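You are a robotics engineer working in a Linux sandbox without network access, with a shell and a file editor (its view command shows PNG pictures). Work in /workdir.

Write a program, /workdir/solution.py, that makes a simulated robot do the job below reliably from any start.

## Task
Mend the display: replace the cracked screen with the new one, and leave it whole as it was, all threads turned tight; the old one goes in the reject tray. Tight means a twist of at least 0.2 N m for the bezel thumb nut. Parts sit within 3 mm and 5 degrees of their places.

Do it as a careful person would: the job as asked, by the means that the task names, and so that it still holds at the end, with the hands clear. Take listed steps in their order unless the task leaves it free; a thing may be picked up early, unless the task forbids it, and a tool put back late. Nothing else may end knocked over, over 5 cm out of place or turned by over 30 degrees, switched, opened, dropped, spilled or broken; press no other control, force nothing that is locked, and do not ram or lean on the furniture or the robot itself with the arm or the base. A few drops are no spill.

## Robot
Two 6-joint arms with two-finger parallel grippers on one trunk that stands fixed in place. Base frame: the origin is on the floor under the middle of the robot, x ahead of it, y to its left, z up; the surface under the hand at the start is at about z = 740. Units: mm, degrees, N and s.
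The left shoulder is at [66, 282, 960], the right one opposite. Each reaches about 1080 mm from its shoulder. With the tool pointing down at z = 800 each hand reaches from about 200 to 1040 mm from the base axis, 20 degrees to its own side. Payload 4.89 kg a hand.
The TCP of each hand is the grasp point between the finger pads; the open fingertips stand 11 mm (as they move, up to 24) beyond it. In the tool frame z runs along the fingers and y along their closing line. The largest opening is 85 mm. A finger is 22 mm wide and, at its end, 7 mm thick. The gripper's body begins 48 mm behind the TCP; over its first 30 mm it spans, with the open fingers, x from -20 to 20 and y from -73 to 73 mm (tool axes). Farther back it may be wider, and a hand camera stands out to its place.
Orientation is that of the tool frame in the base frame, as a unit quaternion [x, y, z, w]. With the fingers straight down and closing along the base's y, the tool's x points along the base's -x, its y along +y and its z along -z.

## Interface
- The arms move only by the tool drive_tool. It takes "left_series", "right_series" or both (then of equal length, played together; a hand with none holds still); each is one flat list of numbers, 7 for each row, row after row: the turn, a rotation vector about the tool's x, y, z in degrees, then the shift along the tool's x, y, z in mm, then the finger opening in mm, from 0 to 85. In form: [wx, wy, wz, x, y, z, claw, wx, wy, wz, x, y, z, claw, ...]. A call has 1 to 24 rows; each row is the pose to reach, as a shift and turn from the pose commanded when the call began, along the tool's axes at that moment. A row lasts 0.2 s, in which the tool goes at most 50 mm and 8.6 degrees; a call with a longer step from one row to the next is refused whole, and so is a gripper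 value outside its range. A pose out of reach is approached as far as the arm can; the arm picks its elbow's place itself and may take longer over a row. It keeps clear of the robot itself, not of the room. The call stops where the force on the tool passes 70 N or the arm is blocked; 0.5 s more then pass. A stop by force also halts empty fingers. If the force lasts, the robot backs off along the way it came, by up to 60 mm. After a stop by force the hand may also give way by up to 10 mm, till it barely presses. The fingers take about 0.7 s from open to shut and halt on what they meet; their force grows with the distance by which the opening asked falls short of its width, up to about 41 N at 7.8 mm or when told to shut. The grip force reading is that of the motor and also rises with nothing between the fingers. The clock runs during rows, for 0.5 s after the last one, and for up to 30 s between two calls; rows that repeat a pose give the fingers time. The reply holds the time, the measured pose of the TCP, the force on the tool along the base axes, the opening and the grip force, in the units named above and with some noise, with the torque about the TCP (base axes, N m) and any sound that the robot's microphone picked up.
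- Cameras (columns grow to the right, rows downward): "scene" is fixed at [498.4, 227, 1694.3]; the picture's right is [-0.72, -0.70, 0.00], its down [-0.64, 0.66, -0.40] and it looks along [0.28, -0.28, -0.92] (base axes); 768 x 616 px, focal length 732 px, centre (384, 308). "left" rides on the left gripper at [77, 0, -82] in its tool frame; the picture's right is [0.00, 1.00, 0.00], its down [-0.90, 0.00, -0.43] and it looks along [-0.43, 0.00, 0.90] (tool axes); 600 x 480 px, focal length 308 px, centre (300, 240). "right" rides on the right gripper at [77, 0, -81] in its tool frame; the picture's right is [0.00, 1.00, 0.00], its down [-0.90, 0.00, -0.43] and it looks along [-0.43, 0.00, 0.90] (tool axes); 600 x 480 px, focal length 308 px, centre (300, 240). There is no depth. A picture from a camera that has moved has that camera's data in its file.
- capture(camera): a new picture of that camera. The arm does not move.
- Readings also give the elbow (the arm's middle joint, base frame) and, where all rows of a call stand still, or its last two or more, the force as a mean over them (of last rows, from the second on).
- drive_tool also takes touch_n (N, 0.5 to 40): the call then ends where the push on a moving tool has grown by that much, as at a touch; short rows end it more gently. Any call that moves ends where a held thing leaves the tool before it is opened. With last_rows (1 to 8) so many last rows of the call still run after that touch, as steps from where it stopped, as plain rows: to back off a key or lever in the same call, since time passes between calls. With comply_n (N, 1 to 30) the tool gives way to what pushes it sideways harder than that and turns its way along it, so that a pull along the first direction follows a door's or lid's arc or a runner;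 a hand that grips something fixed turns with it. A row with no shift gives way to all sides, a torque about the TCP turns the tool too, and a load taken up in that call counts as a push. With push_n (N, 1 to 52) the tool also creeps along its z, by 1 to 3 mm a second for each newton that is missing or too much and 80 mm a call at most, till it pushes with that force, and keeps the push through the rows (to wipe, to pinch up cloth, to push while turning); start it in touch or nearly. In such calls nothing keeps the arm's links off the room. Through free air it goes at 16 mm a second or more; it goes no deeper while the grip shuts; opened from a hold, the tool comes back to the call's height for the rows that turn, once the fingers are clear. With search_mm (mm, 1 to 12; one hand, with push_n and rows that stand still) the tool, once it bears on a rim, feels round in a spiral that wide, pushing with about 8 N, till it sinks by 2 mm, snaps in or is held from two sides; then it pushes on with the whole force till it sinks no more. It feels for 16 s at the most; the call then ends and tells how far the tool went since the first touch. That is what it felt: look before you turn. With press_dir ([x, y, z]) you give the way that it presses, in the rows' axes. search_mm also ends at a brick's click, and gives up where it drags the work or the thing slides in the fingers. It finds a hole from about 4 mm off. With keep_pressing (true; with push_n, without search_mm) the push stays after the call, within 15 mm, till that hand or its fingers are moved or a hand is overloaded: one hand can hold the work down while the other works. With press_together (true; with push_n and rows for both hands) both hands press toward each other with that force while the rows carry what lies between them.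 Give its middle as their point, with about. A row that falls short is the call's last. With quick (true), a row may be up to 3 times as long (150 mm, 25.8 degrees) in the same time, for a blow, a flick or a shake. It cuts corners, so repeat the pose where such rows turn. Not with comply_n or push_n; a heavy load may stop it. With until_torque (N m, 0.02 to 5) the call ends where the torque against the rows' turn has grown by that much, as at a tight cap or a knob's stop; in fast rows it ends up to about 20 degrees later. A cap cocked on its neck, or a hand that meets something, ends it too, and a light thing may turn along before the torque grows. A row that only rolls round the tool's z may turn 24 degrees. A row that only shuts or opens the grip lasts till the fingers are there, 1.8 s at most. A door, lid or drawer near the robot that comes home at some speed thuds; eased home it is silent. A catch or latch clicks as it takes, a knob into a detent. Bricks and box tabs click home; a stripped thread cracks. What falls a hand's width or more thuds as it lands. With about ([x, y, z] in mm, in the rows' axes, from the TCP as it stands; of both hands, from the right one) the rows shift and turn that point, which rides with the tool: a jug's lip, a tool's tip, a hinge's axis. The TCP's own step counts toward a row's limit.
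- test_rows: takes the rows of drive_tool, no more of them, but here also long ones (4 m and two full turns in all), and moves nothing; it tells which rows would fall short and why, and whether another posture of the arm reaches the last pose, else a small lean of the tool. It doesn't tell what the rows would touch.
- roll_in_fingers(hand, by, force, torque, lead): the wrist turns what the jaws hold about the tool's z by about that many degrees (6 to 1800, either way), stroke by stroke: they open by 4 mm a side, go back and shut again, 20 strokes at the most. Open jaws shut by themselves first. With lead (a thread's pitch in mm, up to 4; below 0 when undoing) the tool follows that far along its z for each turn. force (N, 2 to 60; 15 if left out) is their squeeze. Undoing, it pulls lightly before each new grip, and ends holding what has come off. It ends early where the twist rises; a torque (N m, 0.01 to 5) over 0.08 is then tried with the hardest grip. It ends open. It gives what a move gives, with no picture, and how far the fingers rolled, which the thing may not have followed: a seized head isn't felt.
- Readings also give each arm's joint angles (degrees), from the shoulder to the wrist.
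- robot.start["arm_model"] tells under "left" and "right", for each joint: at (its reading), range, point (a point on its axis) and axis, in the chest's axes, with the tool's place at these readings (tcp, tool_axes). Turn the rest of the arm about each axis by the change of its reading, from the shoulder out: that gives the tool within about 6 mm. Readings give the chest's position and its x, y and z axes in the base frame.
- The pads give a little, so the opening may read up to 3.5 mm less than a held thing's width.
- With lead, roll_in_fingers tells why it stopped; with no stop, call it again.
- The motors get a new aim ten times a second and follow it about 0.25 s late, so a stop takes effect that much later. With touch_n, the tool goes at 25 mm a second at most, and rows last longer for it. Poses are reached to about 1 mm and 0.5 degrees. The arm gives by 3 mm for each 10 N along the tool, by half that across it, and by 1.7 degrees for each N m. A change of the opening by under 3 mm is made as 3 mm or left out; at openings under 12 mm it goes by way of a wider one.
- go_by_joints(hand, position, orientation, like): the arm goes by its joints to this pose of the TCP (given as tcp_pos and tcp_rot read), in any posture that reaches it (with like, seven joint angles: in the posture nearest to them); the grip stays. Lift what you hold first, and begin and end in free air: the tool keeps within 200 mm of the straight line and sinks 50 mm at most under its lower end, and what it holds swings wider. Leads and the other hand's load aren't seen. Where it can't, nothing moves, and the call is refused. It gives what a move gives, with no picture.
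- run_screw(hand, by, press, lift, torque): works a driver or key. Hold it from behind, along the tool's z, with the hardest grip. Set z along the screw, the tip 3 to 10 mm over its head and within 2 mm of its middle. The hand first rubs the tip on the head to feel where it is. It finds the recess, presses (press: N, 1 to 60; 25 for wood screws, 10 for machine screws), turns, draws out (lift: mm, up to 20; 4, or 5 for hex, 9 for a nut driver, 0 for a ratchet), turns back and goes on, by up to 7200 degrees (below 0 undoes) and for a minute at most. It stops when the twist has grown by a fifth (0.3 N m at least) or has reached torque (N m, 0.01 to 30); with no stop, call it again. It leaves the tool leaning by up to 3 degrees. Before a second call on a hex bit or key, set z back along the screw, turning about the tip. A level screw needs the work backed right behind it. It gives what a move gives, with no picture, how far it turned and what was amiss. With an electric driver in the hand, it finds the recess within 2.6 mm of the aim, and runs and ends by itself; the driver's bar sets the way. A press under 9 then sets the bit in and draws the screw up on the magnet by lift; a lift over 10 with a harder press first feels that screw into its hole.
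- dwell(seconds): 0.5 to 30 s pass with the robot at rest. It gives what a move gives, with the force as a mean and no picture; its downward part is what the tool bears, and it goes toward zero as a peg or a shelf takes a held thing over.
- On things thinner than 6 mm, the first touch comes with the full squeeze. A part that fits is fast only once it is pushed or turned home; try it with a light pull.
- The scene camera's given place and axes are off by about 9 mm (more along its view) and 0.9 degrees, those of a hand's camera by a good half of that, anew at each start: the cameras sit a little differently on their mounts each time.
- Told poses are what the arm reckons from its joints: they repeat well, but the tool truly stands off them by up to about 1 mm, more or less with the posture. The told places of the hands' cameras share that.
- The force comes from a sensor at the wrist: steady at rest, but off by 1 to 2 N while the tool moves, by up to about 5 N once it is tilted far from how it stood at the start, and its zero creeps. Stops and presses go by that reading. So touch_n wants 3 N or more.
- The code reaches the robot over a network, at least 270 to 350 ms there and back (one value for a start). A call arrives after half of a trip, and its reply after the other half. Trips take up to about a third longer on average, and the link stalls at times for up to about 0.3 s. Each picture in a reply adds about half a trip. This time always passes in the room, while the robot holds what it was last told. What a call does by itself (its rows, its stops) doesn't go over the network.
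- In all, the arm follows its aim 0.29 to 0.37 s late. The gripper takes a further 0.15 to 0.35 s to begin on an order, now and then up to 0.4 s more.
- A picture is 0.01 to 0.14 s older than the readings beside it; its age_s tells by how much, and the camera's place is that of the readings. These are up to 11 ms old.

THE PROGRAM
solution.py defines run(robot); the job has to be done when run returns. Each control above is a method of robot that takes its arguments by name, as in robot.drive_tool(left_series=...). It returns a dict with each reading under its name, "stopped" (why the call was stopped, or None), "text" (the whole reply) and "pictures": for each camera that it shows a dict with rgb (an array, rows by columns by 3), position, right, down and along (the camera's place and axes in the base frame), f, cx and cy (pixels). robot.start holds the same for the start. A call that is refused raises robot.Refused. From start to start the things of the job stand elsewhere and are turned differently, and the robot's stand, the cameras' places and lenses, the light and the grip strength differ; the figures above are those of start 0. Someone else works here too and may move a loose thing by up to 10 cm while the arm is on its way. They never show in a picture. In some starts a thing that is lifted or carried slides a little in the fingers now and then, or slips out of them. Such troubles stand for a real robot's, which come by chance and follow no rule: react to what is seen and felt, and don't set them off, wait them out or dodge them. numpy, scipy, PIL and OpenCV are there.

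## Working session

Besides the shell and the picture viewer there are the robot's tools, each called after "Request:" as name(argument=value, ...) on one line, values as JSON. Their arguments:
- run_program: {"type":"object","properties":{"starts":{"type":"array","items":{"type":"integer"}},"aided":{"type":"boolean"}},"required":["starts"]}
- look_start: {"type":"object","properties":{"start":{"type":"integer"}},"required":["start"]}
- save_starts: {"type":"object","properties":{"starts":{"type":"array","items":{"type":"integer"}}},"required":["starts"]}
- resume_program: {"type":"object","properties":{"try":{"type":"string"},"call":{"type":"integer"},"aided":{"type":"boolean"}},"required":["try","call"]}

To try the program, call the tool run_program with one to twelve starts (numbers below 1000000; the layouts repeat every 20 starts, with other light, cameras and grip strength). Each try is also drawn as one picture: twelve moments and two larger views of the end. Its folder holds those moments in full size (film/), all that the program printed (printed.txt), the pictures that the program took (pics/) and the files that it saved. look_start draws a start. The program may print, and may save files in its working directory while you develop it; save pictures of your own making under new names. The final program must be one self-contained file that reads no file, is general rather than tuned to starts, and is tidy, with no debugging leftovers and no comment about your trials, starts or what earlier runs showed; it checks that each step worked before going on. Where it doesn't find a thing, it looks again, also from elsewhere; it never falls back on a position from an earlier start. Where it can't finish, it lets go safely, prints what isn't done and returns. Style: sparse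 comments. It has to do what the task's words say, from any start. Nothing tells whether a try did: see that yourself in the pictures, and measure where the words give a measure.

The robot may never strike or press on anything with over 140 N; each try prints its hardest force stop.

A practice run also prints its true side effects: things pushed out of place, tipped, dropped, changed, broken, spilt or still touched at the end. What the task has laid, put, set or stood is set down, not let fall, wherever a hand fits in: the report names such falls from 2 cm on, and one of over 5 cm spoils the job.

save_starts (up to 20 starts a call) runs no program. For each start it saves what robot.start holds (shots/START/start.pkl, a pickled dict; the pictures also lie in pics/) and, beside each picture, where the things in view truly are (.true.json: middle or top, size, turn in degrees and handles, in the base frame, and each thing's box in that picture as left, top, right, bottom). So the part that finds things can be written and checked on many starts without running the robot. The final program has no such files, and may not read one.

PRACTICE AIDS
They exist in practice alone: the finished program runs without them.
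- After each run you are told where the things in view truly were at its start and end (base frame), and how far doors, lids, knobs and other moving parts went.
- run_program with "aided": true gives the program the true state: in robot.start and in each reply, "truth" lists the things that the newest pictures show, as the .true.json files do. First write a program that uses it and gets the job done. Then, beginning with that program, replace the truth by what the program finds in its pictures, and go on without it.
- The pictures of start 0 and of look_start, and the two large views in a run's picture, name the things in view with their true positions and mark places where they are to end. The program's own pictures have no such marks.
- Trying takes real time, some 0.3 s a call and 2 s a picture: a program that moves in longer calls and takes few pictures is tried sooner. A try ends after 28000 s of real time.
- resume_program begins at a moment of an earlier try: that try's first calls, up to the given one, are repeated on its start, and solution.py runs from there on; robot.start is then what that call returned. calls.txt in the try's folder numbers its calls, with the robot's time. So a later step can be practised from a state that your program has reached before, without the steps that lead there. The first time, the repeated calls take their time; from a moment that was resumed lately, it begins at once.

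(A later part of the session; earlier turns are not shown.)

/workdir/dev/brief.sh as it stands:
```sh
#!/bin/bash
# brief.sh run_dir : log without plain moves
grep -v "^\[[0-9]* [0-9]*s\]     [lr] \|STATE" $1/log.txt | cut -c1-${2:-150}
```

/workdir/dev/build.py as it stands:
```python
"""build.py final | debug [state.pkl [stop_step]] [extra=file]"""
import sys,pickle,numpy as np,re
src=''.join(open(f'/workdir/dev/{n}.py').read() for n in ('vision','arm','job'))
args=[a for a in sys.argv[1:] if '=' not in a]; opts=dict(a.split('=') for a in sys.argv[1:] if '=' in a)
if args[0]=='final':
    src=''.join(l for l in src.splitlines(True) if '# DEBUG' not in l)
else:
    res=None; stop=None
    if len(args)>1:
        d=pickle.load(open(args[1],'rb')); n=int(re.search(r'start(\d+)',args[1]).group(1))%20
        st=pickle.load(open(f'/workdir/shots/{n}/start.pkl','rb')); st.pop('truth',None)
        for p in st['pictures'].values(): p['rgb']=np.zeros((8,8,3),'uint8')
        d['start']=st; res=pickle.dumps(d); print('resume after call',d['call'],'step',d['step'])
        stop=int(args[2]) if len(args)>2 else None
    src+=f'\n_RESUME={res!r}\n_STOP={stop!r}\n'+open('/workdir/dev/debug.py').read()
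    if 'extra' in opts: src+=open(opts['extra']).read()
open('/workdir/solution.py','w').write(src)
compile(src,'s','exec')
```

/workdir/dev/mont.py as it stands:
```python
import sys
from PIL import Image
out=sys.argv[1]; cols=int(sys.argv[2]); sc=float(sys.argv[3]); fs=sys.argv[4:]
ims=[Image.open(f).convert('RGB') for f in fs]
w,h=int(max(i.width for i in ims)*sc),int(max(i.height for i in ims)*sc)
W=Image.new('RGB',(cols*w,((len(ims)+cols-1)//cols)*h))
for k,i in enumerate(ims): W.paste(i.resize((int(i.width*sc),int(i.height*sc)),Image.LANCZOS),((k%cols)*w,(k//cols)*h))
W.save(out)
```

Request:
run_program(starts=[44,45,46,47,48,49,50,51,52,53,54,55], aided=false)

```text
start 44: the program ran to its end; ended at 1102 s after 502 calls; force stops 0; side effects: none; picture: runs/032_start44/film.png
truly, at the start (base frame, mm): new screen middle [653.0, -235.0, 763.0], turned -90.0 degrees; display window middle [713.0, 25.0, 779.0], turned -90.0 degrees; display bezel middle [713.0, 25.0, 777.0], turned -90.0 degrees; bezel thumb nut middle [713.0, 109.0, 796.0], turned -90.0 degrees; bezel thumb nut middle [713.0, -59.0, 796.0], turned -90.0 degrees; cracked screen middle [713.0, 25.0, 772.0], turned -90.0 degrees; reject tray top [793.0, -235.0, 754.0], turned -90.0 degrees; display housing middle [713.0, 25.0, 774.0], turned -90.0 degrees; reject tray middle [793.0, -235.0, 763.0], turned -90.0 degrees; display work board middle [753.0, 25.0, 766.0], turned -90.0 degrees
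truly, at the end (base frame, mm): new screen middle [713.0, 26.0, 772.0], turned -90.0 degrees; display window middle [712.0, 26.0, 779.0], turned -91.0 degrees; display bezel middle [712.0, 26.0, 777.0], turned -90.0 degrees; bezel thumb nut middle [713.0, 110.0, 795.0], turned 97.0 degrees; bezel thumb nut middle [712.0, -58.0, 796.0], turned 46.0 degrees; cracked screen middle [793.0, -235.0, 758.0], turned -90.0 degrees; reject tray top [793.0, -235.0, 754.0], turned -90.0 degrees; reject tray middle [793.0, -235.0, 763.0], turned -90.0 degrees; display housing middle [713.0, 26.0, 774.0], turned -90.0 degrees; display work board middle [753.0, 25.0, 766.0], turned -90.0 degrees
The display is mended.

start 45: the program ran to its end; ended at 1551 s after 738 calls; force stops 0; side effects: none; picture: runs/032_start45/film.png
truly, at the start (base frame, mm): new screen middle [703.0, -185.0, 763.0], turned -90.0 degrees; display window middle [763.0, 75.0, 779.0], turned -90.0 degrees; display bezel middle [763.0, 75.0, 777.0], turned -90.0 degrees; bezel thumb nut middle [763.0, 159.0, 796.0], turned -90.0 degrees; bezel thumb nut middle [763.0, -9.0, 796.0], turned -90.0 degrees; cracked screen middle [763.0, 75.0, 772.0], turned -90.0 degrees; reject tray top [843.0, -185.0, 754.0], turned -90.0 degrees; reject tray middle [843.0, -185.0, 763.0], turned -90.0 degrees; display housing middle [763.0, 75.0, 774.0], turned -90.0 degrees; display work board middle [803.0, 75.0, 766.0], turned -90.0 degrees
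truly, at the end (base frame, mm): new screen middle [763.0, 75.0, 772.0], turned -91.0 degrees; display window middle [762.0, 75.0, 779.0], turned -91.0 degrees; display bezel middle [762.0, 75.0, 777.0], turned -91.0 degrees; bezel thumb nut middle [764.0, 159.0, 795.0], turned 97.0 degrees; bezel thumb nut middle [762.0, -9.0, 796.0], turned 39.0 degrees; cracked screen middle [843.0, -186.0, 758.0], turned -90.0 degrees; reject tray top [843.0, -185.0, 754.0], turned -90.0 degrees; reject tray middle [843.0, -185.0, 763.0], turned -90.0 degrees; display housing middle [763.0, 75.0, 774.0], turned -91.0 degrees; display work board middle [803.0, 75.0, 766.0], turned -90.0 degrees
Setback: the bezel slipped out of the fingers.
Setback: the right nut does not run down.
Setback: the right nut does not run down.
Setback: the right nut does not run down.
Setback: the right nut does not run down.
The display is mended.

start 46: the program ran to its end; ended at 1074 s after 512 calls; force stops 0; side effects: none; picture: runs/032_start46/film.png
truly, at the start (base frame, mm): new screen middle [703.0, -185.0, 763.0], turned -90.0 degrees; display window middle [763.0, 75.0, 779.0], turned -90.0 degrees; display bezel middle [763.0, 75.0, 777.0], turned -90.0 degrees; bezel thumb nut middle [763.0, 159.0, 796.0], turned -90.0 degrees; bezel thumb nut middle [763.0, -9.0, 796.0], turned -90.0 degrees; cracked screen middle [763.0, 75.0, 772.0], turned -90.0 degrees; reject tray top [843.0, -185.0, 754.0], turned -90.0 degrees; reject tray middle [843.0, -185.0, 763.0], turned -90.0 degrees; display housing middle [763.0, 75.0, 774.0], turned -90.0 degrees; display work board middle [803.0, 75.0, 766.0], turned -90.0 degrees
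truly, at the end (base frame, mm): new screen middle [762.0, 74.0, 772.0], turned -90.0 degrees; display window middle [762.0, 74.0, 779.0], turned -90.0 degrees; display bezel middle [762.0, 74.0, 777.0], turned -90.0 degrees; bezel thumb nut middle [763.0, 158.0, 795.0], turned 97.0 degrees; bezel thumb nut middle [762.0, -10.0, 796.0], turned 48.0 degrees; cracked screen middle [844.0, -186.0, 758.0], turned -90.0 degrees; reject tray top [843.0, -185.0, 754.0], turned -90.0 degrees; reject tray middle [843.0, -185.0, 763.0], turned -90.0 degrees; display housing middle [763.0, 74.0, 774.0], turned -90.0 degrees; display work board middle [803.0, 75.0, 766.0], turned -90.0 degrees
The display is mended.

start 47: the program ran to its end; ended at 1108 s after 507 calls; force stops 0; side effects: none; picture: runs/032_start47/film.png
truly, at the start (base frame, mm): new screen middle [703.0, -185.0, 763.0], turned -90.0 degrees; display window middle [763.0, 75.0, 779.0], turned -90.0 degrees; display bezel middle [763.0, 75.0, 777.0], turned -90.0 degrees; bezel thumb nut middle [763.0, 159.0, 796.0], turned -90.0 degrees; bezel thumb nut middle [763.0, -9.0, 796.0], turned -90.0 degrees; cracked screen middle [763.0, 75.0, 772.0], turned -90.0 degrees; reject tray top [843.0, -185.0, 754.0], turned -90.0 degrees; display housing middle [763.0, 75.0, 774.0], turned -90.0 degrees; display work board middle [803.0, 75.0, 766.0], turned -90.0 degrees; reject tray middle [843.0, -185.0, 763.0], turned -90.0 degrees
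truly, at the end (base frame, mm): new screen middle [762.0, 74.0, 772.0], turned -90.0 degrees; display window middle [762.0, 75.0, 779.0], turned -91.0 degrees; display bezel middle [762.0, 74.0, 777.0], turned -91.0 degrees; bezel thumb nut middle [764.0, 158.0, 795.0], turned 92.0 degrees; bezel thumb nut middle [762.0, -10.0, 796.0], turned 48.0 degrees; cracked screen middle [844.0, -186.0, 758.0], turned -90.0 degrees; reject tray top [843.0, -185.0, 754.0], turned -90.0 degrees; reject tray middle [843.0, -185.0, 763.0], turned -90.0 degrees; display housing middle [763.0, 74.0, 774.0], turned -90.0 degrees; display work board middle [803.0, 75.0, 766.0], turned -90.0 degrees
The display is mended.

start 48: the program ran to its end; ended at 1146 s after 520 calls; force stops 0; side effects: none; picture: runs/032_start48/film.png
truly, at the start (base frame, mm): new screen middle [603.0, -185.0, 763.0], turned -90.0 degrees; display window middle [663.0, 75.0, 779.0], turned -90.0 degrees; display bezel middle [663.0, 75.0, 777.0], turned -90.0 degrees; bezel thumb nut middle [663.0, 159.0, 796.0], turned -90.0 degrees; bezel thumb nut middle [663.0, -9.0, 796.0], turned -90.0 degrees; cracked screen middle [663.0, 75.0, 772.0], turned -90.0 degrees; reject tray top [743.0, -185.0, 754.0], turned -90.0 degrees; display housing middle [663.0, 75.0, 774.0], turned -90.0 degrees; display work board middle [703.0, 75.0, 766.0], turned -90.0 degrees; reject tray middle [743.0, -185.0, 763.0], turned -90.0 degrees
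truly, at the end (base frame, mm): new screen middle [662.0, 74.0, 772.0], turned -90.0 degrees; display window middle [661.0, 73.0, 779.0], turned -90.0 degrees; display bezel middle [661.0, 73.0, 777.0], turned -90.0 degrees; bezel thumb nut middle [662.0, 158.0, 795.0], turned 90.0 degrees; bezel thumb nut middle [662.0, -10.0, 796.0], turned 40.0 degrees; cracked screen middle [743.0, -186.0, 758.0], turned -90.0 degrees; reject tray top [743.0, -185.0, 754.0], turned -90.0 degrees; reject tray middle [743.0, -185.0, 763.0], turned -90.0 degrees; display housing middle [662.0, 74.0, 774.0], turned -90.0 degrees; display work board middle [703.0, 75.0, 766.0], turned -90.0 degrees
The display is mended.

start 49: the program ran to its end; ended at 1192 s after 518 calls; force stops 0; side effects: none; picture: runs/032_start49/film.png
truly, at the start (base frame, mm): new screen middle [753.0, -185.0, 763.0], turned -90.0 degrees; display window middle [813.0, 75.0, 779.0], turned -90.0 degrees; display bezel middle [813.0, 75.0, 777.0], turned -90.0 degrees; bezel thumb nut middle [813.0, 159.0, 796.0], turned -90.0 degrees; bezel thumb nut middle [813.0, -9.0, 796.0], turned -90.0 degrees; cracked screen middle [813.0, 75.0, 772.0], turned -90.0 degrees; reject tray top [866.0, -162.0, 754.0], turned -103.0 degrees; display housing middle [813.0, 75.0, 774.0], turned -90.0 degrees; display work board middle [853.0, 75.0, 766.0], turned -90.0 degrees
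truly, at the end (base frame, mm): new screen middle [812.0, 74.0, 772.0], turned -90.0 degrees; display window middle [813.0, 75.0, 779.0], turned -91.0 degrees; display bezel middle [812.0, 75.0, 777.0], turned -90.0 degrees; bezel thumb nut middle [813.0, 158.0, 795.0], turned 93.0 degrees; bezel thumb nut middle [812.0, -10.0, 796.0], turned 45.0 degrees; cracked screen middle [866.0, -162.0, 758.0], turned -102.0 degrees; reject tray top [866.0, -162.0, 754.0], turned -103.0 degrees; reject tray middle [866.0, -162.0, 763.0], turned -103.0 degrees; display housing middle [813.0, 74.0, 774.0], turned -90.0 degrees; display work board middle [853.0, 75.0, 766.0], turned -90.0 degrees
Setback: the bezel slipped out of the fingers.
The display is mended.

start 50: the program ran to its end; ended at 1083 s after 499 calls; force stops 0; side effects: none; picture: runs/032_start50/film.png
truly, at the start (base frame, mm): new screen middle [653.0, -235.0, 763.0], turned -90.0 degrees; display window middle [713.0, 25.0, 779.0], turned -90.0 degrees; display bezel middle [713.0, 25.0, 777.0], turned -90.0 degrees; bezel thumb nut middle [713.0, 109.0, 796.0], turned -90.0 degrees; bezel thumb nut middle [713.0, -59.0, 796.0], turned -90.0 degrees; cracked screen middle [713.0, 25.0, 772.0], turned -90.0 degrees; reject tray top [793.0, -235.0, 754.0], turned -90.0 degrees; display housing middle [713.0, 25.0, 774.0], turned -90.0 degrees; reject tray middle [793.0, -235.0, 763.0], turned -90.0 degrees
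truly, at the end (base frame, mm): new screen middle [713.0, 25.0, 772.0], turned -90.0 degrees; display window middle [712.0, 25.0, 779.0], turned -90.0 degrees; display bezel middle [712.0, 26.0, 777.0], turned -90.0 degrees; bezel thumb nut middle [713.0, 109.0, 795.0], turned 98.0 degrees; bezel thumb nut middle [712.0, -59.0, 796.0], turned 49.0 degrees; cracked screen middle [793.0, -235.0, 758.0], turned -90.0 degrees; reject tray top [793.0, -235.0, 754.0], turned -90.0 degrees; reject tray middle [793.0, -235.0, 763.0], turned -90.0 degrees; display housing middle [712.0, 25.0, 774.0], turned -90.0 degrees; display work board middle [753.0, 25.0, 766.0], turned -90.0 degrees
The display is mended.

start 51: the program ran to its end; ended at 1298 s after 624 calls; force stops 0; side effects: none; picture: runs/032_start51/film.png
truly, at the start (base frame, mm): new screen middle [703.0, -185.0, 763.0], turned -90.0 degrees; display window middle [763.0, 75.0, 779.0], turned -90.0 degrees; display bezel middle [763.0, 75.0, 777.0], turned -90.0 degrees; bezel thumb nut middle [763.0, 159.0, 796.0], turned -90.0 degrees; bezel thumb nut middle [763.0, -9.0, 796.0], turned -90.0 degrees; cracked screen middle [763.0, 75.0, 772.0], turned -90.0 degrees; reject tray top [843.0, -185.0, 754.0], turned -90.0 degrees; reject tray middle [843.0, -185.0, 763.0], turned -90.0 degrees; display housing middle [763.0, 75.0, 774.0], turned -90.0 degrees; display work board middle [803.0, 75.0, 766.0], turned -90.0 degrees
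truly, at the end (base frame, mm): new screen middle [763.0, 75.0, 772.0], turned -91.0 degrees; display window middle [763.0, 75.0, 779.0], turned -91.0 degrees; display bezel middle [762.0, 75.0, 777.0], turned -91.0 degrees; bezel thumb nut middle [764.0, 159.0, 795.0], turned 92.0 degrees; bezel thumb nut middle [762.0, -9.0, 796.0], turned 35.0 degrees; cracked screen middle [843.0, -185.0, 758.0], turned -90.0 degrees; reject tray top [843.0, -185.0, 754.0], turned -90.0 degrees; reject tray middle [843.0, -185.0, 763.0], turned -90.0 degrees; display housing middle [763.0, 75.0, 774.0], turned -91.0 degrees; display work board middle [803.0, 75.0, 766.0], turned -90.0 degrees
Setback: the right nut does not run down.
The display is mended.

start 52: the program ran to its end; ended at 1104 s after 503 calls; force stops 0; side effects: none; picture: runs/032_start52/film.png
truly, at the start (base frame, mm): new screen middle [603.0, -185.0, 763.0], turned -90.0 degrees; display window middle [663.0, 75.0, 779.0], turned -90.0 degrees; display bezel middle [663.0, 75.0, 777.0], turned -90.0 degrees; bezel thumb nut middle [663.0, 159.0, 796.0], turned -90.0 degrees; bezel thumb nut middle [663.0, -9.0, 796.0], turned -90.0 degrees; cracked screen middle [663.0, 75.0, 772.0], turned -90.0 degrees; reject tray top [743.0, -185.0, 754.0], turned -90.0 degrees; display housing middle [663.0, 75.0, 774.0], turned -90.0 degrees; reject tray middle [743.0, -185.0, 763.0], turned -90.0 degrees; display work board middle [703.0, 75.0, 766.0], turned -90.0 degrees
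truly, at the end (base frame, mm): new screen middle [662.0, 74.0, 772.0], turned -90.0 degrees; display window middle [662.0, 73.0, 779.0], turned -90.0 degrees; display bezel middle [661.0, 73.0, 777.0], turned -90.0 degrees; bezel thumb nut middle [662.0, 158.0, 795.0], turned -5.0 degrees; bezel thumb nut middle [662.0, -10.0, 796.0], turned 44.0 degrees; cracked screen middle [744.0, -188.0, 758.0], turned -90.0 degrees; reject tray top [743.0, -185.0, 754.0], turned -90.0 degrees; reject tray middle [743.0, -185.0, 763.0], turned -90.0 degrees; display housing middle [662.0, 74.0, 774.0], turned -90.0 degrees; display work board middle [703.0, 75.0, 766.0], turned -90.0 degrees
The display is mended.

start 53: the program ran to its end; ended at 1157 s after 506 calls; force stops 0; side effects: none; picture: runs/032_start53/film.png
truly, at the start (base frame, mm): new screen middle [703.0, -185.0, 763.0], turned -90.0 degrees; display window middle [763.0, 75.0, 779.0], turned -90.0 degrees; display bezel middle [763.0, 75.0, 777.0], turned -90.0 degrees; bezel thumb nut middle [763.0, 159.0, 796.0], turned -90.0 degrees; bezel thumb nut middle [763.0, -9.0, 796.0], turned -90.0 degrees; cracked screen middle [763.0, 75.0, 772.0], turned -90.0 degrees; reject tray top [843.0, -185.0, 754.0], turned -90.0 degrees; display housing middle [763.0, 75.0, 774.0], turned -90.0 degrees; display work board middle [803.0, 75.0, 766.0], turned -90.0 degrees; reject tray middle [843.0, -185.0, 763.0], turned -90.0 degrees
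truly, at the end (base frame, mm): new screen middle [762.0, 74.0, 772.0], turned -90.0 degrees; display window middle [762.0, 74.0, 779.0], turned -90.0 degrees; display bezel middle [762.0, 74.0, 777.0], turned -90.0 degrees; bezel thumb nut middle [763.0, 158.0, 795.0], turned 88.0 degrees; bezel thumb nut middle [762.0, -10.0, 796.0], turned 48.0 degrees; cracked screen middle [843.0, -185.0, 758.0], turned -90.0 degrees; reject tray top [843.0, -185.0, 754.0], turned -90.0 degrees; reject tray middle [843.0, -185.0, 763.0], turned -90.0 degrees; display housing middle [763.0, 74.0, 774.0], turned -90.0 degrees; display work board middle [803.0, 75.0, 766.0], turned -90.0 degrees
The display is mended.

start 54: the program ran to its end; ended at 1162 s after 539 calls; force stops 0; side effects: none; picture: runs/032_start54/film.png
truly, at the start (base frame, mm): new screen middle [803.0, -235.0, 763.0], turned -90.0 degrees; display window middle [863.0, 25.0, 779.0], turned -90.0 degrees; display bezel middle [863.0, 25.0, 777.0], turned -90.0 degrees; bezel thumb nut middle [863.0, 109.0, 796.0], turned -90.0 degrees; bezel thumb nut middle [863.0, -59.0, 796.0], turned -90.0 degrees; cracked screen middle [863.0, 25.0, 772.0], turned -90.0 degrees; reject tray top [943.0, -235.0, 754.0], turned -90.0 degrees; display housing middle [863.0, 25.0, 774.0], turned -90.0 degrees; display work board middle [903.0, 25.0, 766.0], turned -90.0 degrees
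truly, at the end (base frame, mm): new screen middle [863.0, 25.0, 772.0], turned -91.0 degrees; display window middle [863.0, 26.0, 779.0], turned -91.0 degrees; display bezel middle [863.0, 25.0, 777.0], turned -91.0 degrees; bezel thumb nut middle [864.0, 110.0, 795.0], turned 115.0 degrees; bezel thumb nut middle [862.0, -58.0, 796.0], turned -84.0 degrees; cracked screen middle [943.0, -235.0, 758.0], turned -90.0 degrees; reject tray top [943.0, -235.0, 754.0], turned -90.0 degrees; reject tray middle [943.0, -235.0, 763.0], turned -90.0 degrees; display housing middle [863.0, 26.0, 774.0], turned -91.0 degrees; display work board middle [903.0, 25.0, 766.0], turned -90.0 degrees
The display is mended.

start 55: the program ran to its end; ended at 1833 s after 724 calls; force stops 0; side effects: none; picture: runs/032_start55/film.png
truly, at the start (base frame, mm): new screen middle [653.0, -185.0, 763.0], turned -90.0 degrees; display window middle [713.0, 75.0, 779.0], turned -90.0 degrees; display bezel middle [713.0, 75.0, 777.0], turned -90.0 degrees; bezel thumb nut middle [713.0, 159.0, 796.0], turned -90.0 degrees; bezel thumb nut middle [713.0, -9.0, 796.0], turned -90.0 degrees; cracked screen middle [713.0, 75.0, 772.0], turned -90.0 degrees; reject tray top [793.0, -185.0, 754.0], turned -90.0 degrees; reject tray middle [793.0, -185.0, 763.0], turned -90.0 degrees; display housing middle [713.0, 75.0, 774.0], turned -90.0 degrees
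truly, at the end (base frame, mm): new screen middle [713.0, 76.0, 772.0], turned -90.0 degrees; display window middle [713.0, 76.0, 779.0], turned -90.0 degrees; display bezel middle [714.0, 76.0, 777.0], turned -90.0 degrees; bezel thumb nut middle [713.0, 160.0, 796.0], turned -97.0 degrees; bezel thumb nut middle [712.0, -8.0, 795.0], turned 169.0 degrees; cracked screen middle [792.0, -184.0, 758.0], turned -90.0 degrees; reject tray top [793.0, -185.0, 754.0], turned -90.0 degrees; reject tray middle [793.0, -185.0, 763.0], turned -90.0 degrees; display housing middle [713.0, 76.0, 774.0], turned -90.0 degrees; display work board middle [753.0, 75.0, 766.0], turned -90.0 degrees
Setback: the window slipped out of the fingers.
Setback: the cracked screen slipped out of the fingers.
Setback: the fingers met something beside the cracked screen.
Setback: the fingers met something beside the cracked screen.
Setback: the fingers met something beside the right nut.
Setback: the fingers met something beside the right nut.
Setback: the right nut is not to be seen.
Setback: the right nut is not to be seen.
The display is mended.
```

```bash
cd /workdir; for s in 45 51 55; do echo == $s; ls runs/032_start$s/pics | grep png | wc -l; ls runs/032_start$s/pics | grep png | tail -42 | tr '\n' ' '; echo; grep -n capture runs/032_start$s/calls.txt | tail -30 | cut -d: -f2 | cut -d' ' -f1,2 | tr '\n' ';'; echo; done; cat dev/debug.py | head -120
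```

```text
== 45
79
252_right.png 254_right.png 256_right.png 257_right.png 258_right.png 261_right.png 268_right.png 270_right.png 272_right.png 274_right.png 284_right.png 286_right.png 288_right.png 296_right.png 299_left.png 301_left.png 311_left.png 313_left.png 315_left.png 323_left.png 325_left.png 327_left.png 336_left.png 339_left.png 342_left.png 349_left.png 351_left.png 353_left.png 363_left.png 365_left.png 419_right.png 421_right.png 431_right.png 433_right.png 521_right.png 524_right.png 586_right.png 588_right.png 649_right.png 652_right.png 713_right.png 715_right.png 
247 542.8;254 556.3;257 564.4;259 567.7;268 584.2;270 589.0;272 597.8;279 610.2;281 612.5;283 616.0;292 633.0;294 638.5;297 649.9;304 664.0;306 666.2;308 668.8;317 685.8;319 690.6;370 817.6;372 820.0;381 836.3;383 841.1;468 1023.4;470 1025.7;530 1141.8;532 1144.1;592 1260.7;594 1262.9;654 1379.6;656 1381.9;
== 51
82
241_right.png 248_right.png 251_right.png 253_right.png 255_right.png 271_right.png 273_right.png 275_right.png 280_right.png 285_right.png 293_right.png 297_left.png 299_left.png 316_left.png 318_left.png 320_left.png 324_left.png 329_left.png 335_left.png 340_left.png 345_left.png 350_left.png 356_left.png 361_left.png 366_left.png 374_left.png 376_left.png 378_left.png 390_left.png 392_left.png 395_left.png 403_left.png 405_left.png 407_left.png 424_left.png 426_left.png 480_right.png 482_right.png 491_right.png 493_right.png 582_right.png 584_right.png 
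256 558.8;272 587.1;274 591.8;276 600.6;280 607.2;285 614.1;290 621.4;295 628.4;300 635.4;305 642.7;310 650.2;315 657.4;320 664.6;328 677.9;330 680.1;332 683.7;343 704.0;345 709.6;348 721.0;355 735.0;357 737.2;359 739.8;375 767.3;377 772.2;428 901.3;430 903.9;439 921.2;441 926.1;526 1110.3;528 1112.6;
== 55
152
541_right.png 543_right.png 545_right.png 547_right.png 549_right.png 551_right.png 553_right.png 555_right.png 557_right.png 559_right.png 562_right.png 564_right.png 566_right.png 568_right.png 570_right.png 572_right.png 575_right.png 577_right.png 579_right.png 581_right.png 583_right.png 585_right.png 587_right.png 589_right.png 591_right.png 593_right.png 596_right.png 598_right.png 600_right.png 602_right.png 604_right.png 606_right.png 608_right.png 610_right.png 626_right.png 628_right.png 630_right.png 647_right.png 649_right.png 651_right.png 660_right.png 662_right.png 
509 1260.1;511 1271.8;513 1282.7;515 1292.8;517 1305.4;519 1315.0;521 1323.9;523 1333.5;525 1336.3;527 1338.7;529 1341.4;531 1352.8;533 1363.4;535 1372.4;537 1382.9;539 1385.3;541 1387.8;543 1400.6;545 1411.2;547 1421.0;549 1423.4;551 1426.1;566 1475.5;568 1478.0;570 1480.6;586 1538.0;588 1540.8;590 1543.5;599 1572.0;601 1576.8;


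# ================================================================ development add-on
import time as _time, traceback as _tb, pickle as _pk, os as _os
from PIL import Image as _Image
np.set_printoptions(suppress=True, precision=2, linewidth=200)
_S = dict(clock=0, call=0, truth=[], n=0, ims=[], t0=_time.time())
_LOG = open('log.txt', 'w')
def log(*a):
    print(f"[{_S['call']} {_S['clock']:.0f}s]", *a, file=_LOG, flush=True)
def sp(p):
    if p is None: return 'None'
    return f'[{p.p[0]:.1f} {p.p[1]:.1f} {p.p[2]:.1f}] yaw {p.yaw:.2f} tilt {p.tilt:.2f}' + (f' sup {p.support:.2f}' if hasattr(p, 'support') else '')
def _draw(pose, text):
    view = pose.view; pts, seen, good, kind = pose.dbg
    im = (255 * (np.clip(view.rgb, 0, 255) / 255) ** 0.7) + (1 - view.clear[..., None]) * [30, 0, 30]
    im = im.clip(0, 255).astype('uint8')
    for u, s, g in zip(view.project(pose.at(pts)), seen, good):
        if s: cv2.circle(im, tuple(u.round().astype(int).tolist()), 0, (255, 255, 0) if g else (255, 0, 0), -1)
    cv2.putText(im, text, (2, 14), 0, 0.5, (255, 255, 255))
    _S['n'] += 1
    _Image.fromarray(im).save(f"fit_{_S['call']:04d}_{_S['n']:03d}.jpg", quality=90)
class _Robot:
    def __init__(s, r): s.r, s.start, s.Refused = r, r.start, r.Refused
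    def __getattr__(s, name):
        def call(**k):
            rep = getattr(s.r, name)(**k)
            _S['call'] += 1; _S['clock'] = rep.get('clock', _S['clock'])
            if rep.get('truth'): _S['truth'] = rep['truth']
            extra = [l for l in rep['text'].split('\n') if not l.startswith(('left_', 'right_', 'chest', 'clock', 'stopped', 'left joints allow', 'right joints allow')) and 'joints allow' not in l and 'stops so far' not in l] if name != 'capture' else []
            if extra: log('   TEXT', ' | '.join(extra)[:300])
            return rep
        return call
_TN = {'bezel': 'display bezel', 'display': 'display bezel', 'window': 'display window', 'screen': 'screen', 'nut': 'bezel thumb nut', 'tray': 'reject tray', 'housing': 'display housing', 'empty housing': 'display housing'}
def _truth(kind, pose):
    c = [t for t in _S['truth'] if _TN.get(kind.name, '?') in t['name'] and 'centre' in t]
    if not c: return ''
    t = min(c, key=lambda t: np.linalg.norm(np.array(t['centre']) - pose.p))
    return f" TRUE {t['centre']} yaw {t['yaw']} tilt {t.get('tilt')} z {t.get('foot_top_z')}"
def _wrap(owner, name, after=None, before=None):
    f = owner[name] if isinstance(owner, dict) else getattr(owner, name)
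    def g(*a, **k):
        if before: before(*a, **k)
        r = f(*a, **k)
        if after: after(r, *a, **k)
        return r
    if isinstance(owner, dict): owner[name] = g
    else: setattr(owner, name, g)
_bf = best_fit
def best_fit(view, kind, guesses, *a, **k):
    used = []
    def gen():
        for g in guesses: used.append(g); yield g
    r = _bf(view, kind, gen(), *a, **k)
    log('  spot', kind.name, f'#{len(used)}', sp(r), _truth(kind, r or used[0]), '' if r else 'near ' + sp(used[0]))
    _draw(r or fit(view, kind, used[0]), f"{_S['call']} {kind.name} {sp(r)}")
    return r
_wrap(globals(), 'levelled', lambda r, f, kind, *a, **k: kind.slack is not LEVEL and log('  level', kind.name, sp(r) if r is not f else 'NOT LEVEL'))
def _held(r, view, kind, e):
    log('  spot', kind.name, 'held', sp(r), _truth(kind, r))
    _draw(r if hasattr(r, 'dbg') else fit(view, kind, r), f"{_S['call']} held {sp(r)}")
_wrap(globals(), 'held_pose', _held)
def _tumbled(r, views, near, *a):
    u = [f for i, f in enumerate(r) if all(apart(f, o) > 15 for o in r[:i])][:3]
    for f in u: log('  spot tumbled', len(views), sp(f), 'lead', f.lead, 'c', f.at([0, 0, -10]), _truth(NUT, f))
    if u: _draw(u[0], f"{_S['call']} tumbled {sp(u[0])}")
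_wrap(globals(), 'tumbled_nuts', _tumbled)
_wrap(Job, 'turn_up', None, lambda s, arm, nut: log('TURN', nut.name, sp(nut.pose), 'misses', nut.misses))
_wrap(Job, 'make_room', None, lambda s, arm, part: log('DRAG', part.name, sp(part.pose)))
_wrap(globals(), 'calibrate', lambda r, *a: log('  calib', r[0], sp(r[1]), round(r[2], 2)))
def _played(r, a, poses, turns=None, **k):
    log('   ', a.name[0], len(poses), k or '', 'claw', a.claw, 'tcp', a.pose.p, 'err', a.pose.p - a.aim.p, f'h {a.heading:.1f} tilt {180 - a.pose.tilt:.1f}', 'F', a.force, 'M', a.moment, 'open', a.opening, (a.stopped or '')[:160])
_wrap(Arm, 'play', _played)
_wrap(Arm, 'lose', None, lambda a: log('  LOST', a.pose.p, a.opening, a.stopped))
def _swrap(name, after):
    _wrap(Job, name, after); setattr(Job, name, staticmethod(getattr(Job, name)))
_swrap('lower', lambda r, *a, **k: log('  lowered: above by', round(r, 2)))
_swrap('check_grip', lambda r, arm: log('  grip', arm.grip.p, (arm.grip.R * FLIP.inv()).as_rotvec(degrees=True)))
_wrap(Job, 'measure_gap', lambda r, s, arm: log('  gap', arm.name, round(r, 2)))
_wrap(globals(), 'lies_at', lambda r, view, kind, t: (log('  lies_at', kind.name, r, _truth(kind, t)), _draw(fit(view, kind, t), f'lies {r}')))
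def _step(s, step, arm, *a):
    log('STEP', arm.name, step.__name__, *[getattr(x, 'name', x) for x in a])
    _save(s)
_wrap(Job, 'attempt', None, _step)
def _plain(o):
    if isinstance(o, Pose): return ('pose', o.p, o.R.as_quat())
    if isinstance(o, Part): return ('part', o.name)
    return o
def _parts(s): return [*s.nuts.values(), s.bezel, s.window, s.old, s.new, s.tray, s.rails]
def _save(s):
    _S['step'] = _S.get('step', -1) + 1
    d = dict(call=_S['call'], step=_S['step'], busy=s.busy and s.busy.name,
             parts={p.name: {k: _plain(getattr(p, k)) for k in ('pose', 'home', 'target', 'gap')} for p in _parts(s)},
             arms={a.name: {k: _plain(getattr(a, k)) for k in ('aim', 'claw', 'mount', 'fix', 'site', 'load', 'grip')} for a in (s.left, s.right)})
    _pk.dump(d, open(f"state_{_S['step']:02d}.pkl", 'wb')); log('STATE', _S['step'])
def _restore(s, d):
    un = lambda o: o if not isinstance(o, tuple) else Pose(o[1], Rot.from_quat(o[2])) if o[0] == 'pose' else [p for p in _parts(s) if p.name == o[1]][0]
    for p in _parts(s):
        for k, v in d['parts'][p.name].items(): setattr(p, k, un(v))
    for a in (s.left, s.right):
        for k, v in d['arms'][a.name].items(): setattr(a, k, un(v))
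    s.busy = d['busy'] and getattr(s, d['busy'])
    _S['step'] = d['step'] - 1; _S['call'] = d['call']
    all_steps = s.steps()
    s.steps = lambda: all_steps[d['step']:_STOP]
_oldinit = Retry.__init__
def _retry(self, *a): _oldinit(self, *a); log('RETRY', *a)
Retry.__init__ = _retry
_run = run
def run(robot):
    r = _Robot(robot)
    if _RESUME:
        d = _pk.loads(_RESUME)
        pics = dict(robot.start.get('pictures', {}))
        r.start = dict(d['start'], **{k: v for k, v in robot.start.items() if k.startswith(('left_', 'right_', 'stopped'))})
        _wrap(Job, '__init__', lambda _, s, rob: _restore(s, d))
    try:
        _run(r)
    except Exception:
        _tb.print_exc(); log(_tb.format_exc())
```

```bash
cd /workdir; python dev/mont.py /tmp/m45.png 4 0.66 runs/032_start45/pics/{419,421,431,433,521,524,586,713}_right.png; sed -n 384,470p runs/032_start45/calls.txt | awk '{printf "%s:%.1f ", $1, $2-p; p=$2}'; python dev/build.py debug
```

```text
384:842.7 385:3.0 386:1.6 387:1.9 388:1.6 389:3.8 390:1.6 391:3.9 392:1.6 393:3.8 394:1.6 395:4.0 396:1.5 397:3.8 398:1.8 399:4.0 400:1.5 401:3.8 402:1.6 403:4.0 404:1.7 405:3.8 406:1.6 407:3.9 408:1.8 409:3.8 410:1.6 411:3.9 412:1.8 413:1.2 414:1.6 415:1.5 416:3.6 417:2.5 418:1.6 419:1.5 420:1.6 421:2.6 422:1.9 423:1.6 424:1.9 425:1.6 426:1.6 427:1.8 428:2.4 429:1.5 430:1.6 431:1.6 432:2.5 433:2.0 434:1.8 435:1.1 436:1.6 437:1.6 438:3.7 439:2.6 440:1.6 441:1.6 442:1.5 443:2.6 444:2.0 445:1.7 446:1.2 447:1.6 448:1.6 449:3.7 450:2.6 451:1.5 452:1.6 453:1.6 454:2.5 455:2.0 456:1.8 457:1.2 458:1.5 459:1.6 460:3.6 461:2.5 462:1.6 463:1.6 464:1.6 465:2.5 466:1.6 467:2.0 468:0.3 469:2.0 470:0.3 
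```

View /tmp/m45.png

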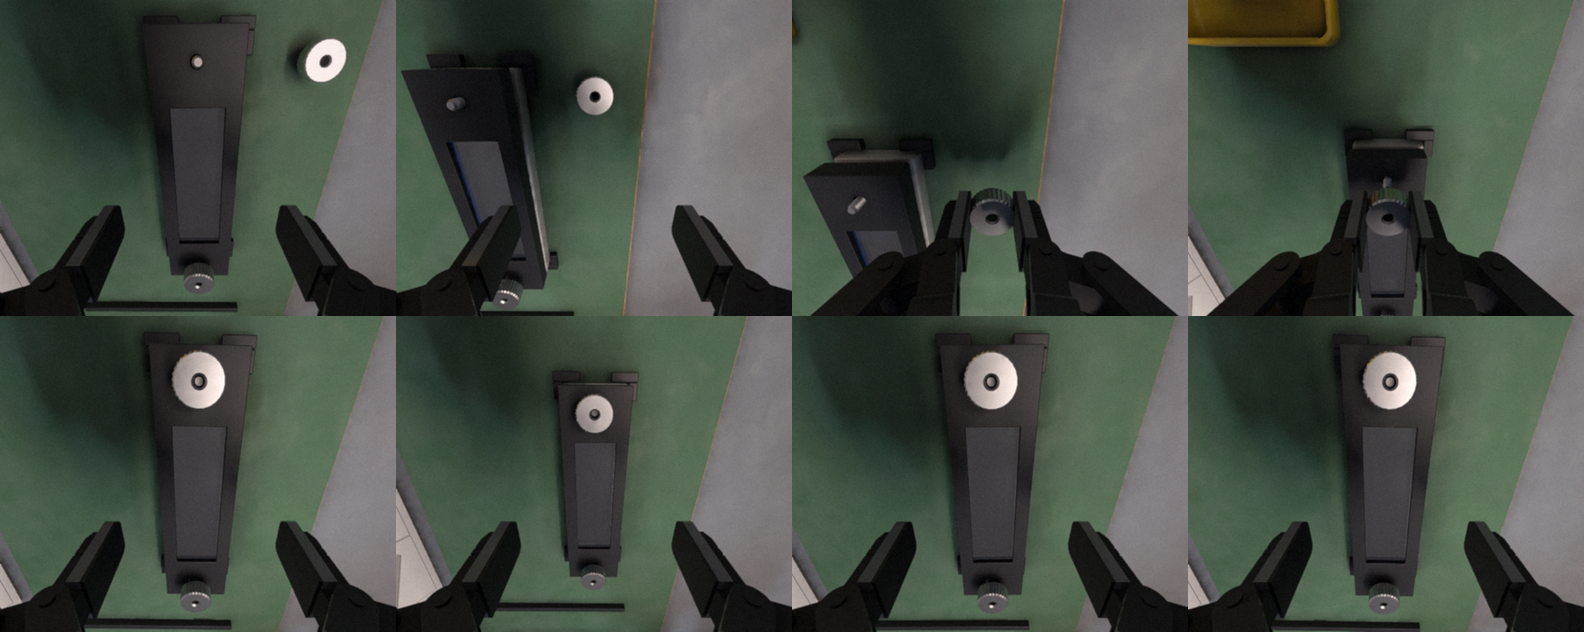

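Request:
run_program(starts=[45,51,55], aided=true)

```text
start 45: the program ran to its end; ended at 1185 s after 543 calls; force stops 0; side effects: none; picture: runs/033_start45/film.png
truly, at the start (base frame, mm): new screen middle [703.0, -185.0, 763.0], turned -90.0 degrees; display window middle [763.0, 75.0, 779.0], turned -90.0 degrees; display bezel middle [763.0, 75.0, 777.0], turned -90.0 degrees; bezel thumb nut middle [763.0, 159.0, 796.0], turned -90.0 degrees; bezel thumb nut middle [763.0, -9.0, 796.0], turned -90.0 degrees; cracked screen middle [763.0, 75.0, 772.0], turned -90.0 degrees; reject tray top [843.0, -185.0, 754.0], turned -90.0 degrees; reject tray middle [843.0, -185.0, 763.0], turned -90.0 degrees; display housing middle [763.0, 75.0, 774.0], turned -90.0 degrees; display work board middle [803.0, 75.0, 766.0], turned -90.0 degrees
truly, at the end (base frame, mm): new screen middle [763.0, 75.0, 772.0], turned -91.0 degrees; display window middle [762.0, 75.0, 779.0], turned -90.0 degrees; display bezel middle [762.0, 75.0, 777.0], turned -91.0 degrees; bezel thumb nut middle [764.0, 159.0, 795.0], turned 92.0 degrees; bezel thumb nut middle [762.0, -9.0, 796.0], turned 48.0 degrees; cracked screen middle [843.0, -185.0, 758.0], turned -90.0 degrees; reject tray top [843.0, -185.0, 754.0], turned -90.0 degrees; reject tray middle [843.0, -185.0, 763.0], turned -90.0 degrees; display housing middle [763.0, 75.0, 774.0], turned -91.0 degrees; display work board middle [803.0, 75.0, 766.0], turned -90.0 degrees
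Setback: the new screen slipped out of the fingers.
The display is mended.
sim 1184.5 real 1900 calls 543

start 51: the program ran to its end; ended at 1105 s after 502 calls; force stops 0; side effects: none; picture: runs/033_start51/film.png
truly, at the start (base frame, mm): new screen middle [703.0, -185.0, 763.0], turned -90.0 degrees; display window middle [763.0, 75.0, 779.0], turned -90.0 degrees; display bezel middle [763.0, 75.0, 777.0], turned -90.0 degrees; bezel thumb nut middle [763.0, 159.0, 796.0], turned -90.0 degrees; bezel thumb nut middle [763.0, -9.0, 796.0], turned -90.0 degrees; cracked screen middle [763.0, 75.0, 772.0], turned -90.0 degrees; reject tray top [843.0, -185.0, 754.0], turned -90.0 degrees; reject tray middle [843.0, -185.0, 763.0], turned -90.0 degrees; display housing middle [763.0, 75.0, 774.0], turned -90.0 degrees; display work board middle [803.0, 75.0, 766.0], turned -90.0 degrees
truly, at the end (base frame, mm): new screen middle [763.0, 74.0, 772.0], turned -91.0 degrees; display window middle [762.0, 75.0, 779.0], turned -90.0 degrees; display bezel middle [762.0, 75.0, 777.0], turned -90.0 degrees; bezel thumb nut middle [763.0, 159.0, 795.0], turned 96.0 degrees; bezel thumb nut middle [762.0, -9.0, 796.0], turned 47.0 degrees; cracked screen middle [843.0, -184.0, 758.0], turned -90.0 degrees; reject tray top [843.0, -185.0, 754.0], turned -90.0 degrees; reject tray middle [843.0, -185.0, 763.0], turned -90.0 degrees; display housing middle [763.0, 75.0, 774.0], turned -90.0 degrees; display work board middle [803.0, 75.0, 766.0], turned -90.0 degrees
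The display is mended.
sim 1104.5 real 1727 calls 502

start 55: the program ran to its end; ended at 1118 s after 495 calls; force stops 0; side effects: none; picture: runs/033_start55/film.png
truly, at the start (base frame, mm): new screen middle [653.0, -185.0, 763.0], turned -90.0 degrees; display window middle [713.0, 75.0, 779.0], turned -90.0 degrees; display bezel middle [713.0, 75.0, 777.0], turned -90.0 degrees; bezel thumb nut middle [713.0, 159.0, 796.0], turned -90.0 degrees; bezel thumb nut middle [713.0, -9.0, 796.0], turned -90.0 degrees; cracked screen middle [713.0, 75.0, 772.0], turned -90.0 degrees; reject tray top [793.0, -185.0, 754.0], turned -90.0 degrees; reject tray middle [793.0, -185.0, 763.0], turned -90.0 degrees; display housing middle [713.0, 75.0, 774.0], turned -90.0 degrees
truly, at the end (base frame, mm): new screen middle [713.0, 74.0, 772.0], turned -90.0 degrees; display window middle [713.0, 74.0, 779.0], turned -90.0 degrees; display bezel middle [712.0, 74.0, 777.0], turned -90.0 degrees; bezel thumb nut middle [713.0, 158.0, 796.0], turned -104.0 degrees; bezel thumb nut middle [712.0, -10.0, 796.0], turned 38.0 degrees; cracked screen middle [793.0, -185.0, 758.0], turned -90.0 degrees; reject tray top [793.0, -185.0, 754.0], turned -90.0 degrees; reject tray middle [793.0, -185.0, 763.0], turned -90.0 degrees; display housing middle [713.0, 74.0, 774.0], turned -90.0 degrees; display work board middle [753.0, 75.0, 766.0], turned -90.0 degrees
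The display is mended.
sim 1118.1 real 1772 calls 495
```

```bash
cd /workdir; cp dev/final_v7.py solution.py; for s in 45 51 55; do echo == $s; dev/brief.sh runs/033_start$s 120 | grep "gap\|calib\|STEP.*\(screw\|tight\)"; done; echo; for f in runs/0{29,30,33}_start*/log.txt; do echo $(echo $f | cut -d/ -f2) $(awk '/STEP right screw_on/{r=1} /STEP right tighten/{r=0} r&&/gap/{printf "%s ", $NF}' $f) "|" $(awk '/STEP left screw_on/{r=1} /STEP right screw_on/{r=0} r&&/gap/{printf "%s ", $NF}' $f) "|" $(awk '/STEP right tighten/{r=1} r&&/gap/{printf "%s ", $NF}' $f); done
```

```text
== 45
[15 30s]   calib [ 4.32 -1.94 -1.15  0.22 -0.15  0.45] [763.3 74.4 785.3] yaw 89.88 tilt 0.21 0.25
[20 42s]   calib [ 4.31 -1.61 -1.88  0.21 -0.15  0.45] [763.3 74.4 786.1] yaw 89.88 tilt 0.30 0.24
[36 77s]   calib [-0.4  -1.46 -0.94  0.16 -0.18  0.07] [763.2 75.0 790.1] yaw 90.06 tilt 0.19 0.36
[42 91s]   calib [-0.37 -3.34  3.01  0.16 -0.18  0.07] [763.2 75.0 785.7] yaw 90.06 tilt 0.28 0.37
[335 737s] STEP left screw_on
[387 859s]   gap left 0.5
[398 884s]   gap left 0.3
[398 884s] STEP right screw_on
[450 1005s]   gap right 0.5
[461 1026s]   gap right 0.3
[461 1026s] STEP right tighten 0.11
[474 1051s]   gap right 0.4
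[474 1051s] STEP left tighten 0.33
[512 1113s]   gap left 0.0
[512 1113s] STEP right tighten 0.33
[524 1140s]   gap right 0.4
[524 1140s] STEP left tighten 0.33
[540 1177s]   gap left -0.1
== 51
[15 30s]   calib [-0.49 -3.62 -0.1  -0.39 -0.74 -0.21] [763.1 74.7 782.7] yaw 89.98 tilt 0.13 0.28
[20 42s]   calib [-0.49 -2.28 -2.94 -0.39 -0.74 -0.21] [763.1 74.7 785.9] yaw 89.98 tilt 0.19 0.28
[36 75s]   calib [-2.17 -3.3  -1.72  0.06 -0.15  0.13] [763.0 75.4 781.3] yaw 90.09 tilt 0.16 0.25
[41 87s]   calib [-2.17 -1.45 -5.56  0.06 -0.16  0.12] [763.0 75.4 785.6] yaw 90.09 tilt 0.24 0.25
[307 668s] STEP left screw_on
[359 792s]   gap left 0.7
[370 815s]   gap left 0.0
[370 815s] STEP right screw_on
[422 938s]   gap right 0.5
[433 959s]   gap right 0.3
[433 959s] STEP right tighten 0.11
[446 984s]   gap right 0.4
[446 984s] STEP left tighten 0.33
[472 1034s]   gap left -0.1
[472 1034s] STEP right tighten 0.33
[484 1061s]   gap right 0.4
[484 1061s] STEP left tighten 0.33
[499 1097s]   gap left -0.1
== 55
[15 29s]   calib [-0.36  1.95  1.15  0.11 -0.1   0.25] [713.2 75.6 785.7] yaw 90.11 tilt 0.12 0.26
[20 41s]   calib [-0.38  1.86  1.38  0.12 -0.09  0.25] [713.2 75.6 785.5] yaw 90.11 tilt 0.15 0.26
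[36 79s]   calib [ 0.89  2.88  0.61  0.01  0.17 -0.52] [713.3 75.1 786.0] yaw 90.00 tilt 0.22 0.36
[41 91s]   calib [ 0.92  2.82  0.7  -0.    0.16 -0.52] [713.3 75.1 785.9] yaw 89.99 tilt 0.37 0.36
[290 633s] STEP left screw_on
[342 752s]   gap left 0.4
[342 752s] STEP right screw_on
[410 954s]   gap right 0.5
[421 974s]   gap right 0.4
[421 974s] STEP right tighten 0.11
[434 998s]   gap right 0.5
[434 998s] STEP left tighten 0.33
[464 1048s]   gap left 0.4
[464 1048s] STEP right tighten 0.33
[479 1078s]   gap right 0.4
[479 1078s] STEP left tighten 0.33
[492 1111s]   gap left 0.3

029_start105 0.3 | 0.5 0.0 | 0.2 0.1 0.0 -0.2
029_start106 0.4 | 0.6 0.2 | 0.3 -0.1 0.2 0.0
029_start107 0.6 0.3 | 0.4 | -0.1 0.5 0.2 0.4
029_start108 0.3 | 0.3 | -0.1 0.1 -0.3 0.4
029_start110 0.4 | 0.3 | -0.2 0.2 -0.3 0.1
029_start121 0.3 | 0.5 0.1 | 0.1 0.1 0.3 0.3
029_start141 0.8 0.2 | 0.3 | 0.0 0.1 0.0 0.2
029_start149 0.3 | 0.4 | -0.2 -0.2 -0.2 -0.4
029_start169 0.5 0.3 | 0.4 | 0.1 0.0 -0.1 0.4
029_start174 0.4 | 0.4 | -0.4 0.1 -0.2 0.1
029_start194 0.6 0.3 | 0.6 0.1 | 0.3 -0.2 0.4 -0.1
029_start214 0.3 | 0.4 | -0.1 0.2 -0.4 0.2
030_start111 0.6 -0.1 | 0.4 | 0.1 0.6 -0.2 0.4
030_start112 0.4 | 0.4 | -0.3 0.2 -0.3 0.3
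030_start113 0.3 | 0.7 0.3 | 0.3 0.0 0.1 0.1
030_start115 | |
030_start118 0.7 0.2 | 0.4 | 0.0 0.6 -0.3 0.4
030_start119 0.7 0.2 | 0.3 | -0.1 0.2 0.0 0.3
030_start120 0.2 | 0.6 0.1 | 0.4 -0.3 0.5 -0.1
030_start122 0.4 | 0.3 | -0.2 0.3 0.0 0.3
030_start161 0.5 0.5 0.2 | 0.5 0.3 | 0.2 0.0 0.2 0.0
030_start181 0.4 | 0.5 0.0 | 0.2 -0.1 0.3 -0.2
030_start189 0.6 0.4 | 0.5 0.1 | 0.3 -0.2 0.4 0.0
030_start234 0.3 | 0.3 | -0.1 0.2 -0.4 0.2
033_start45 0.5 0.3 | 0.5 0.3 | 0.4 0.0 0.4 -0.1
033_start51 0.5 0.3 | 0.7 0.0 | 0.4 -0.1 0.4 -0.1
033_start55 0.5 0.4 | 0.4 | 0.5 0.4 0.4 0.3
```

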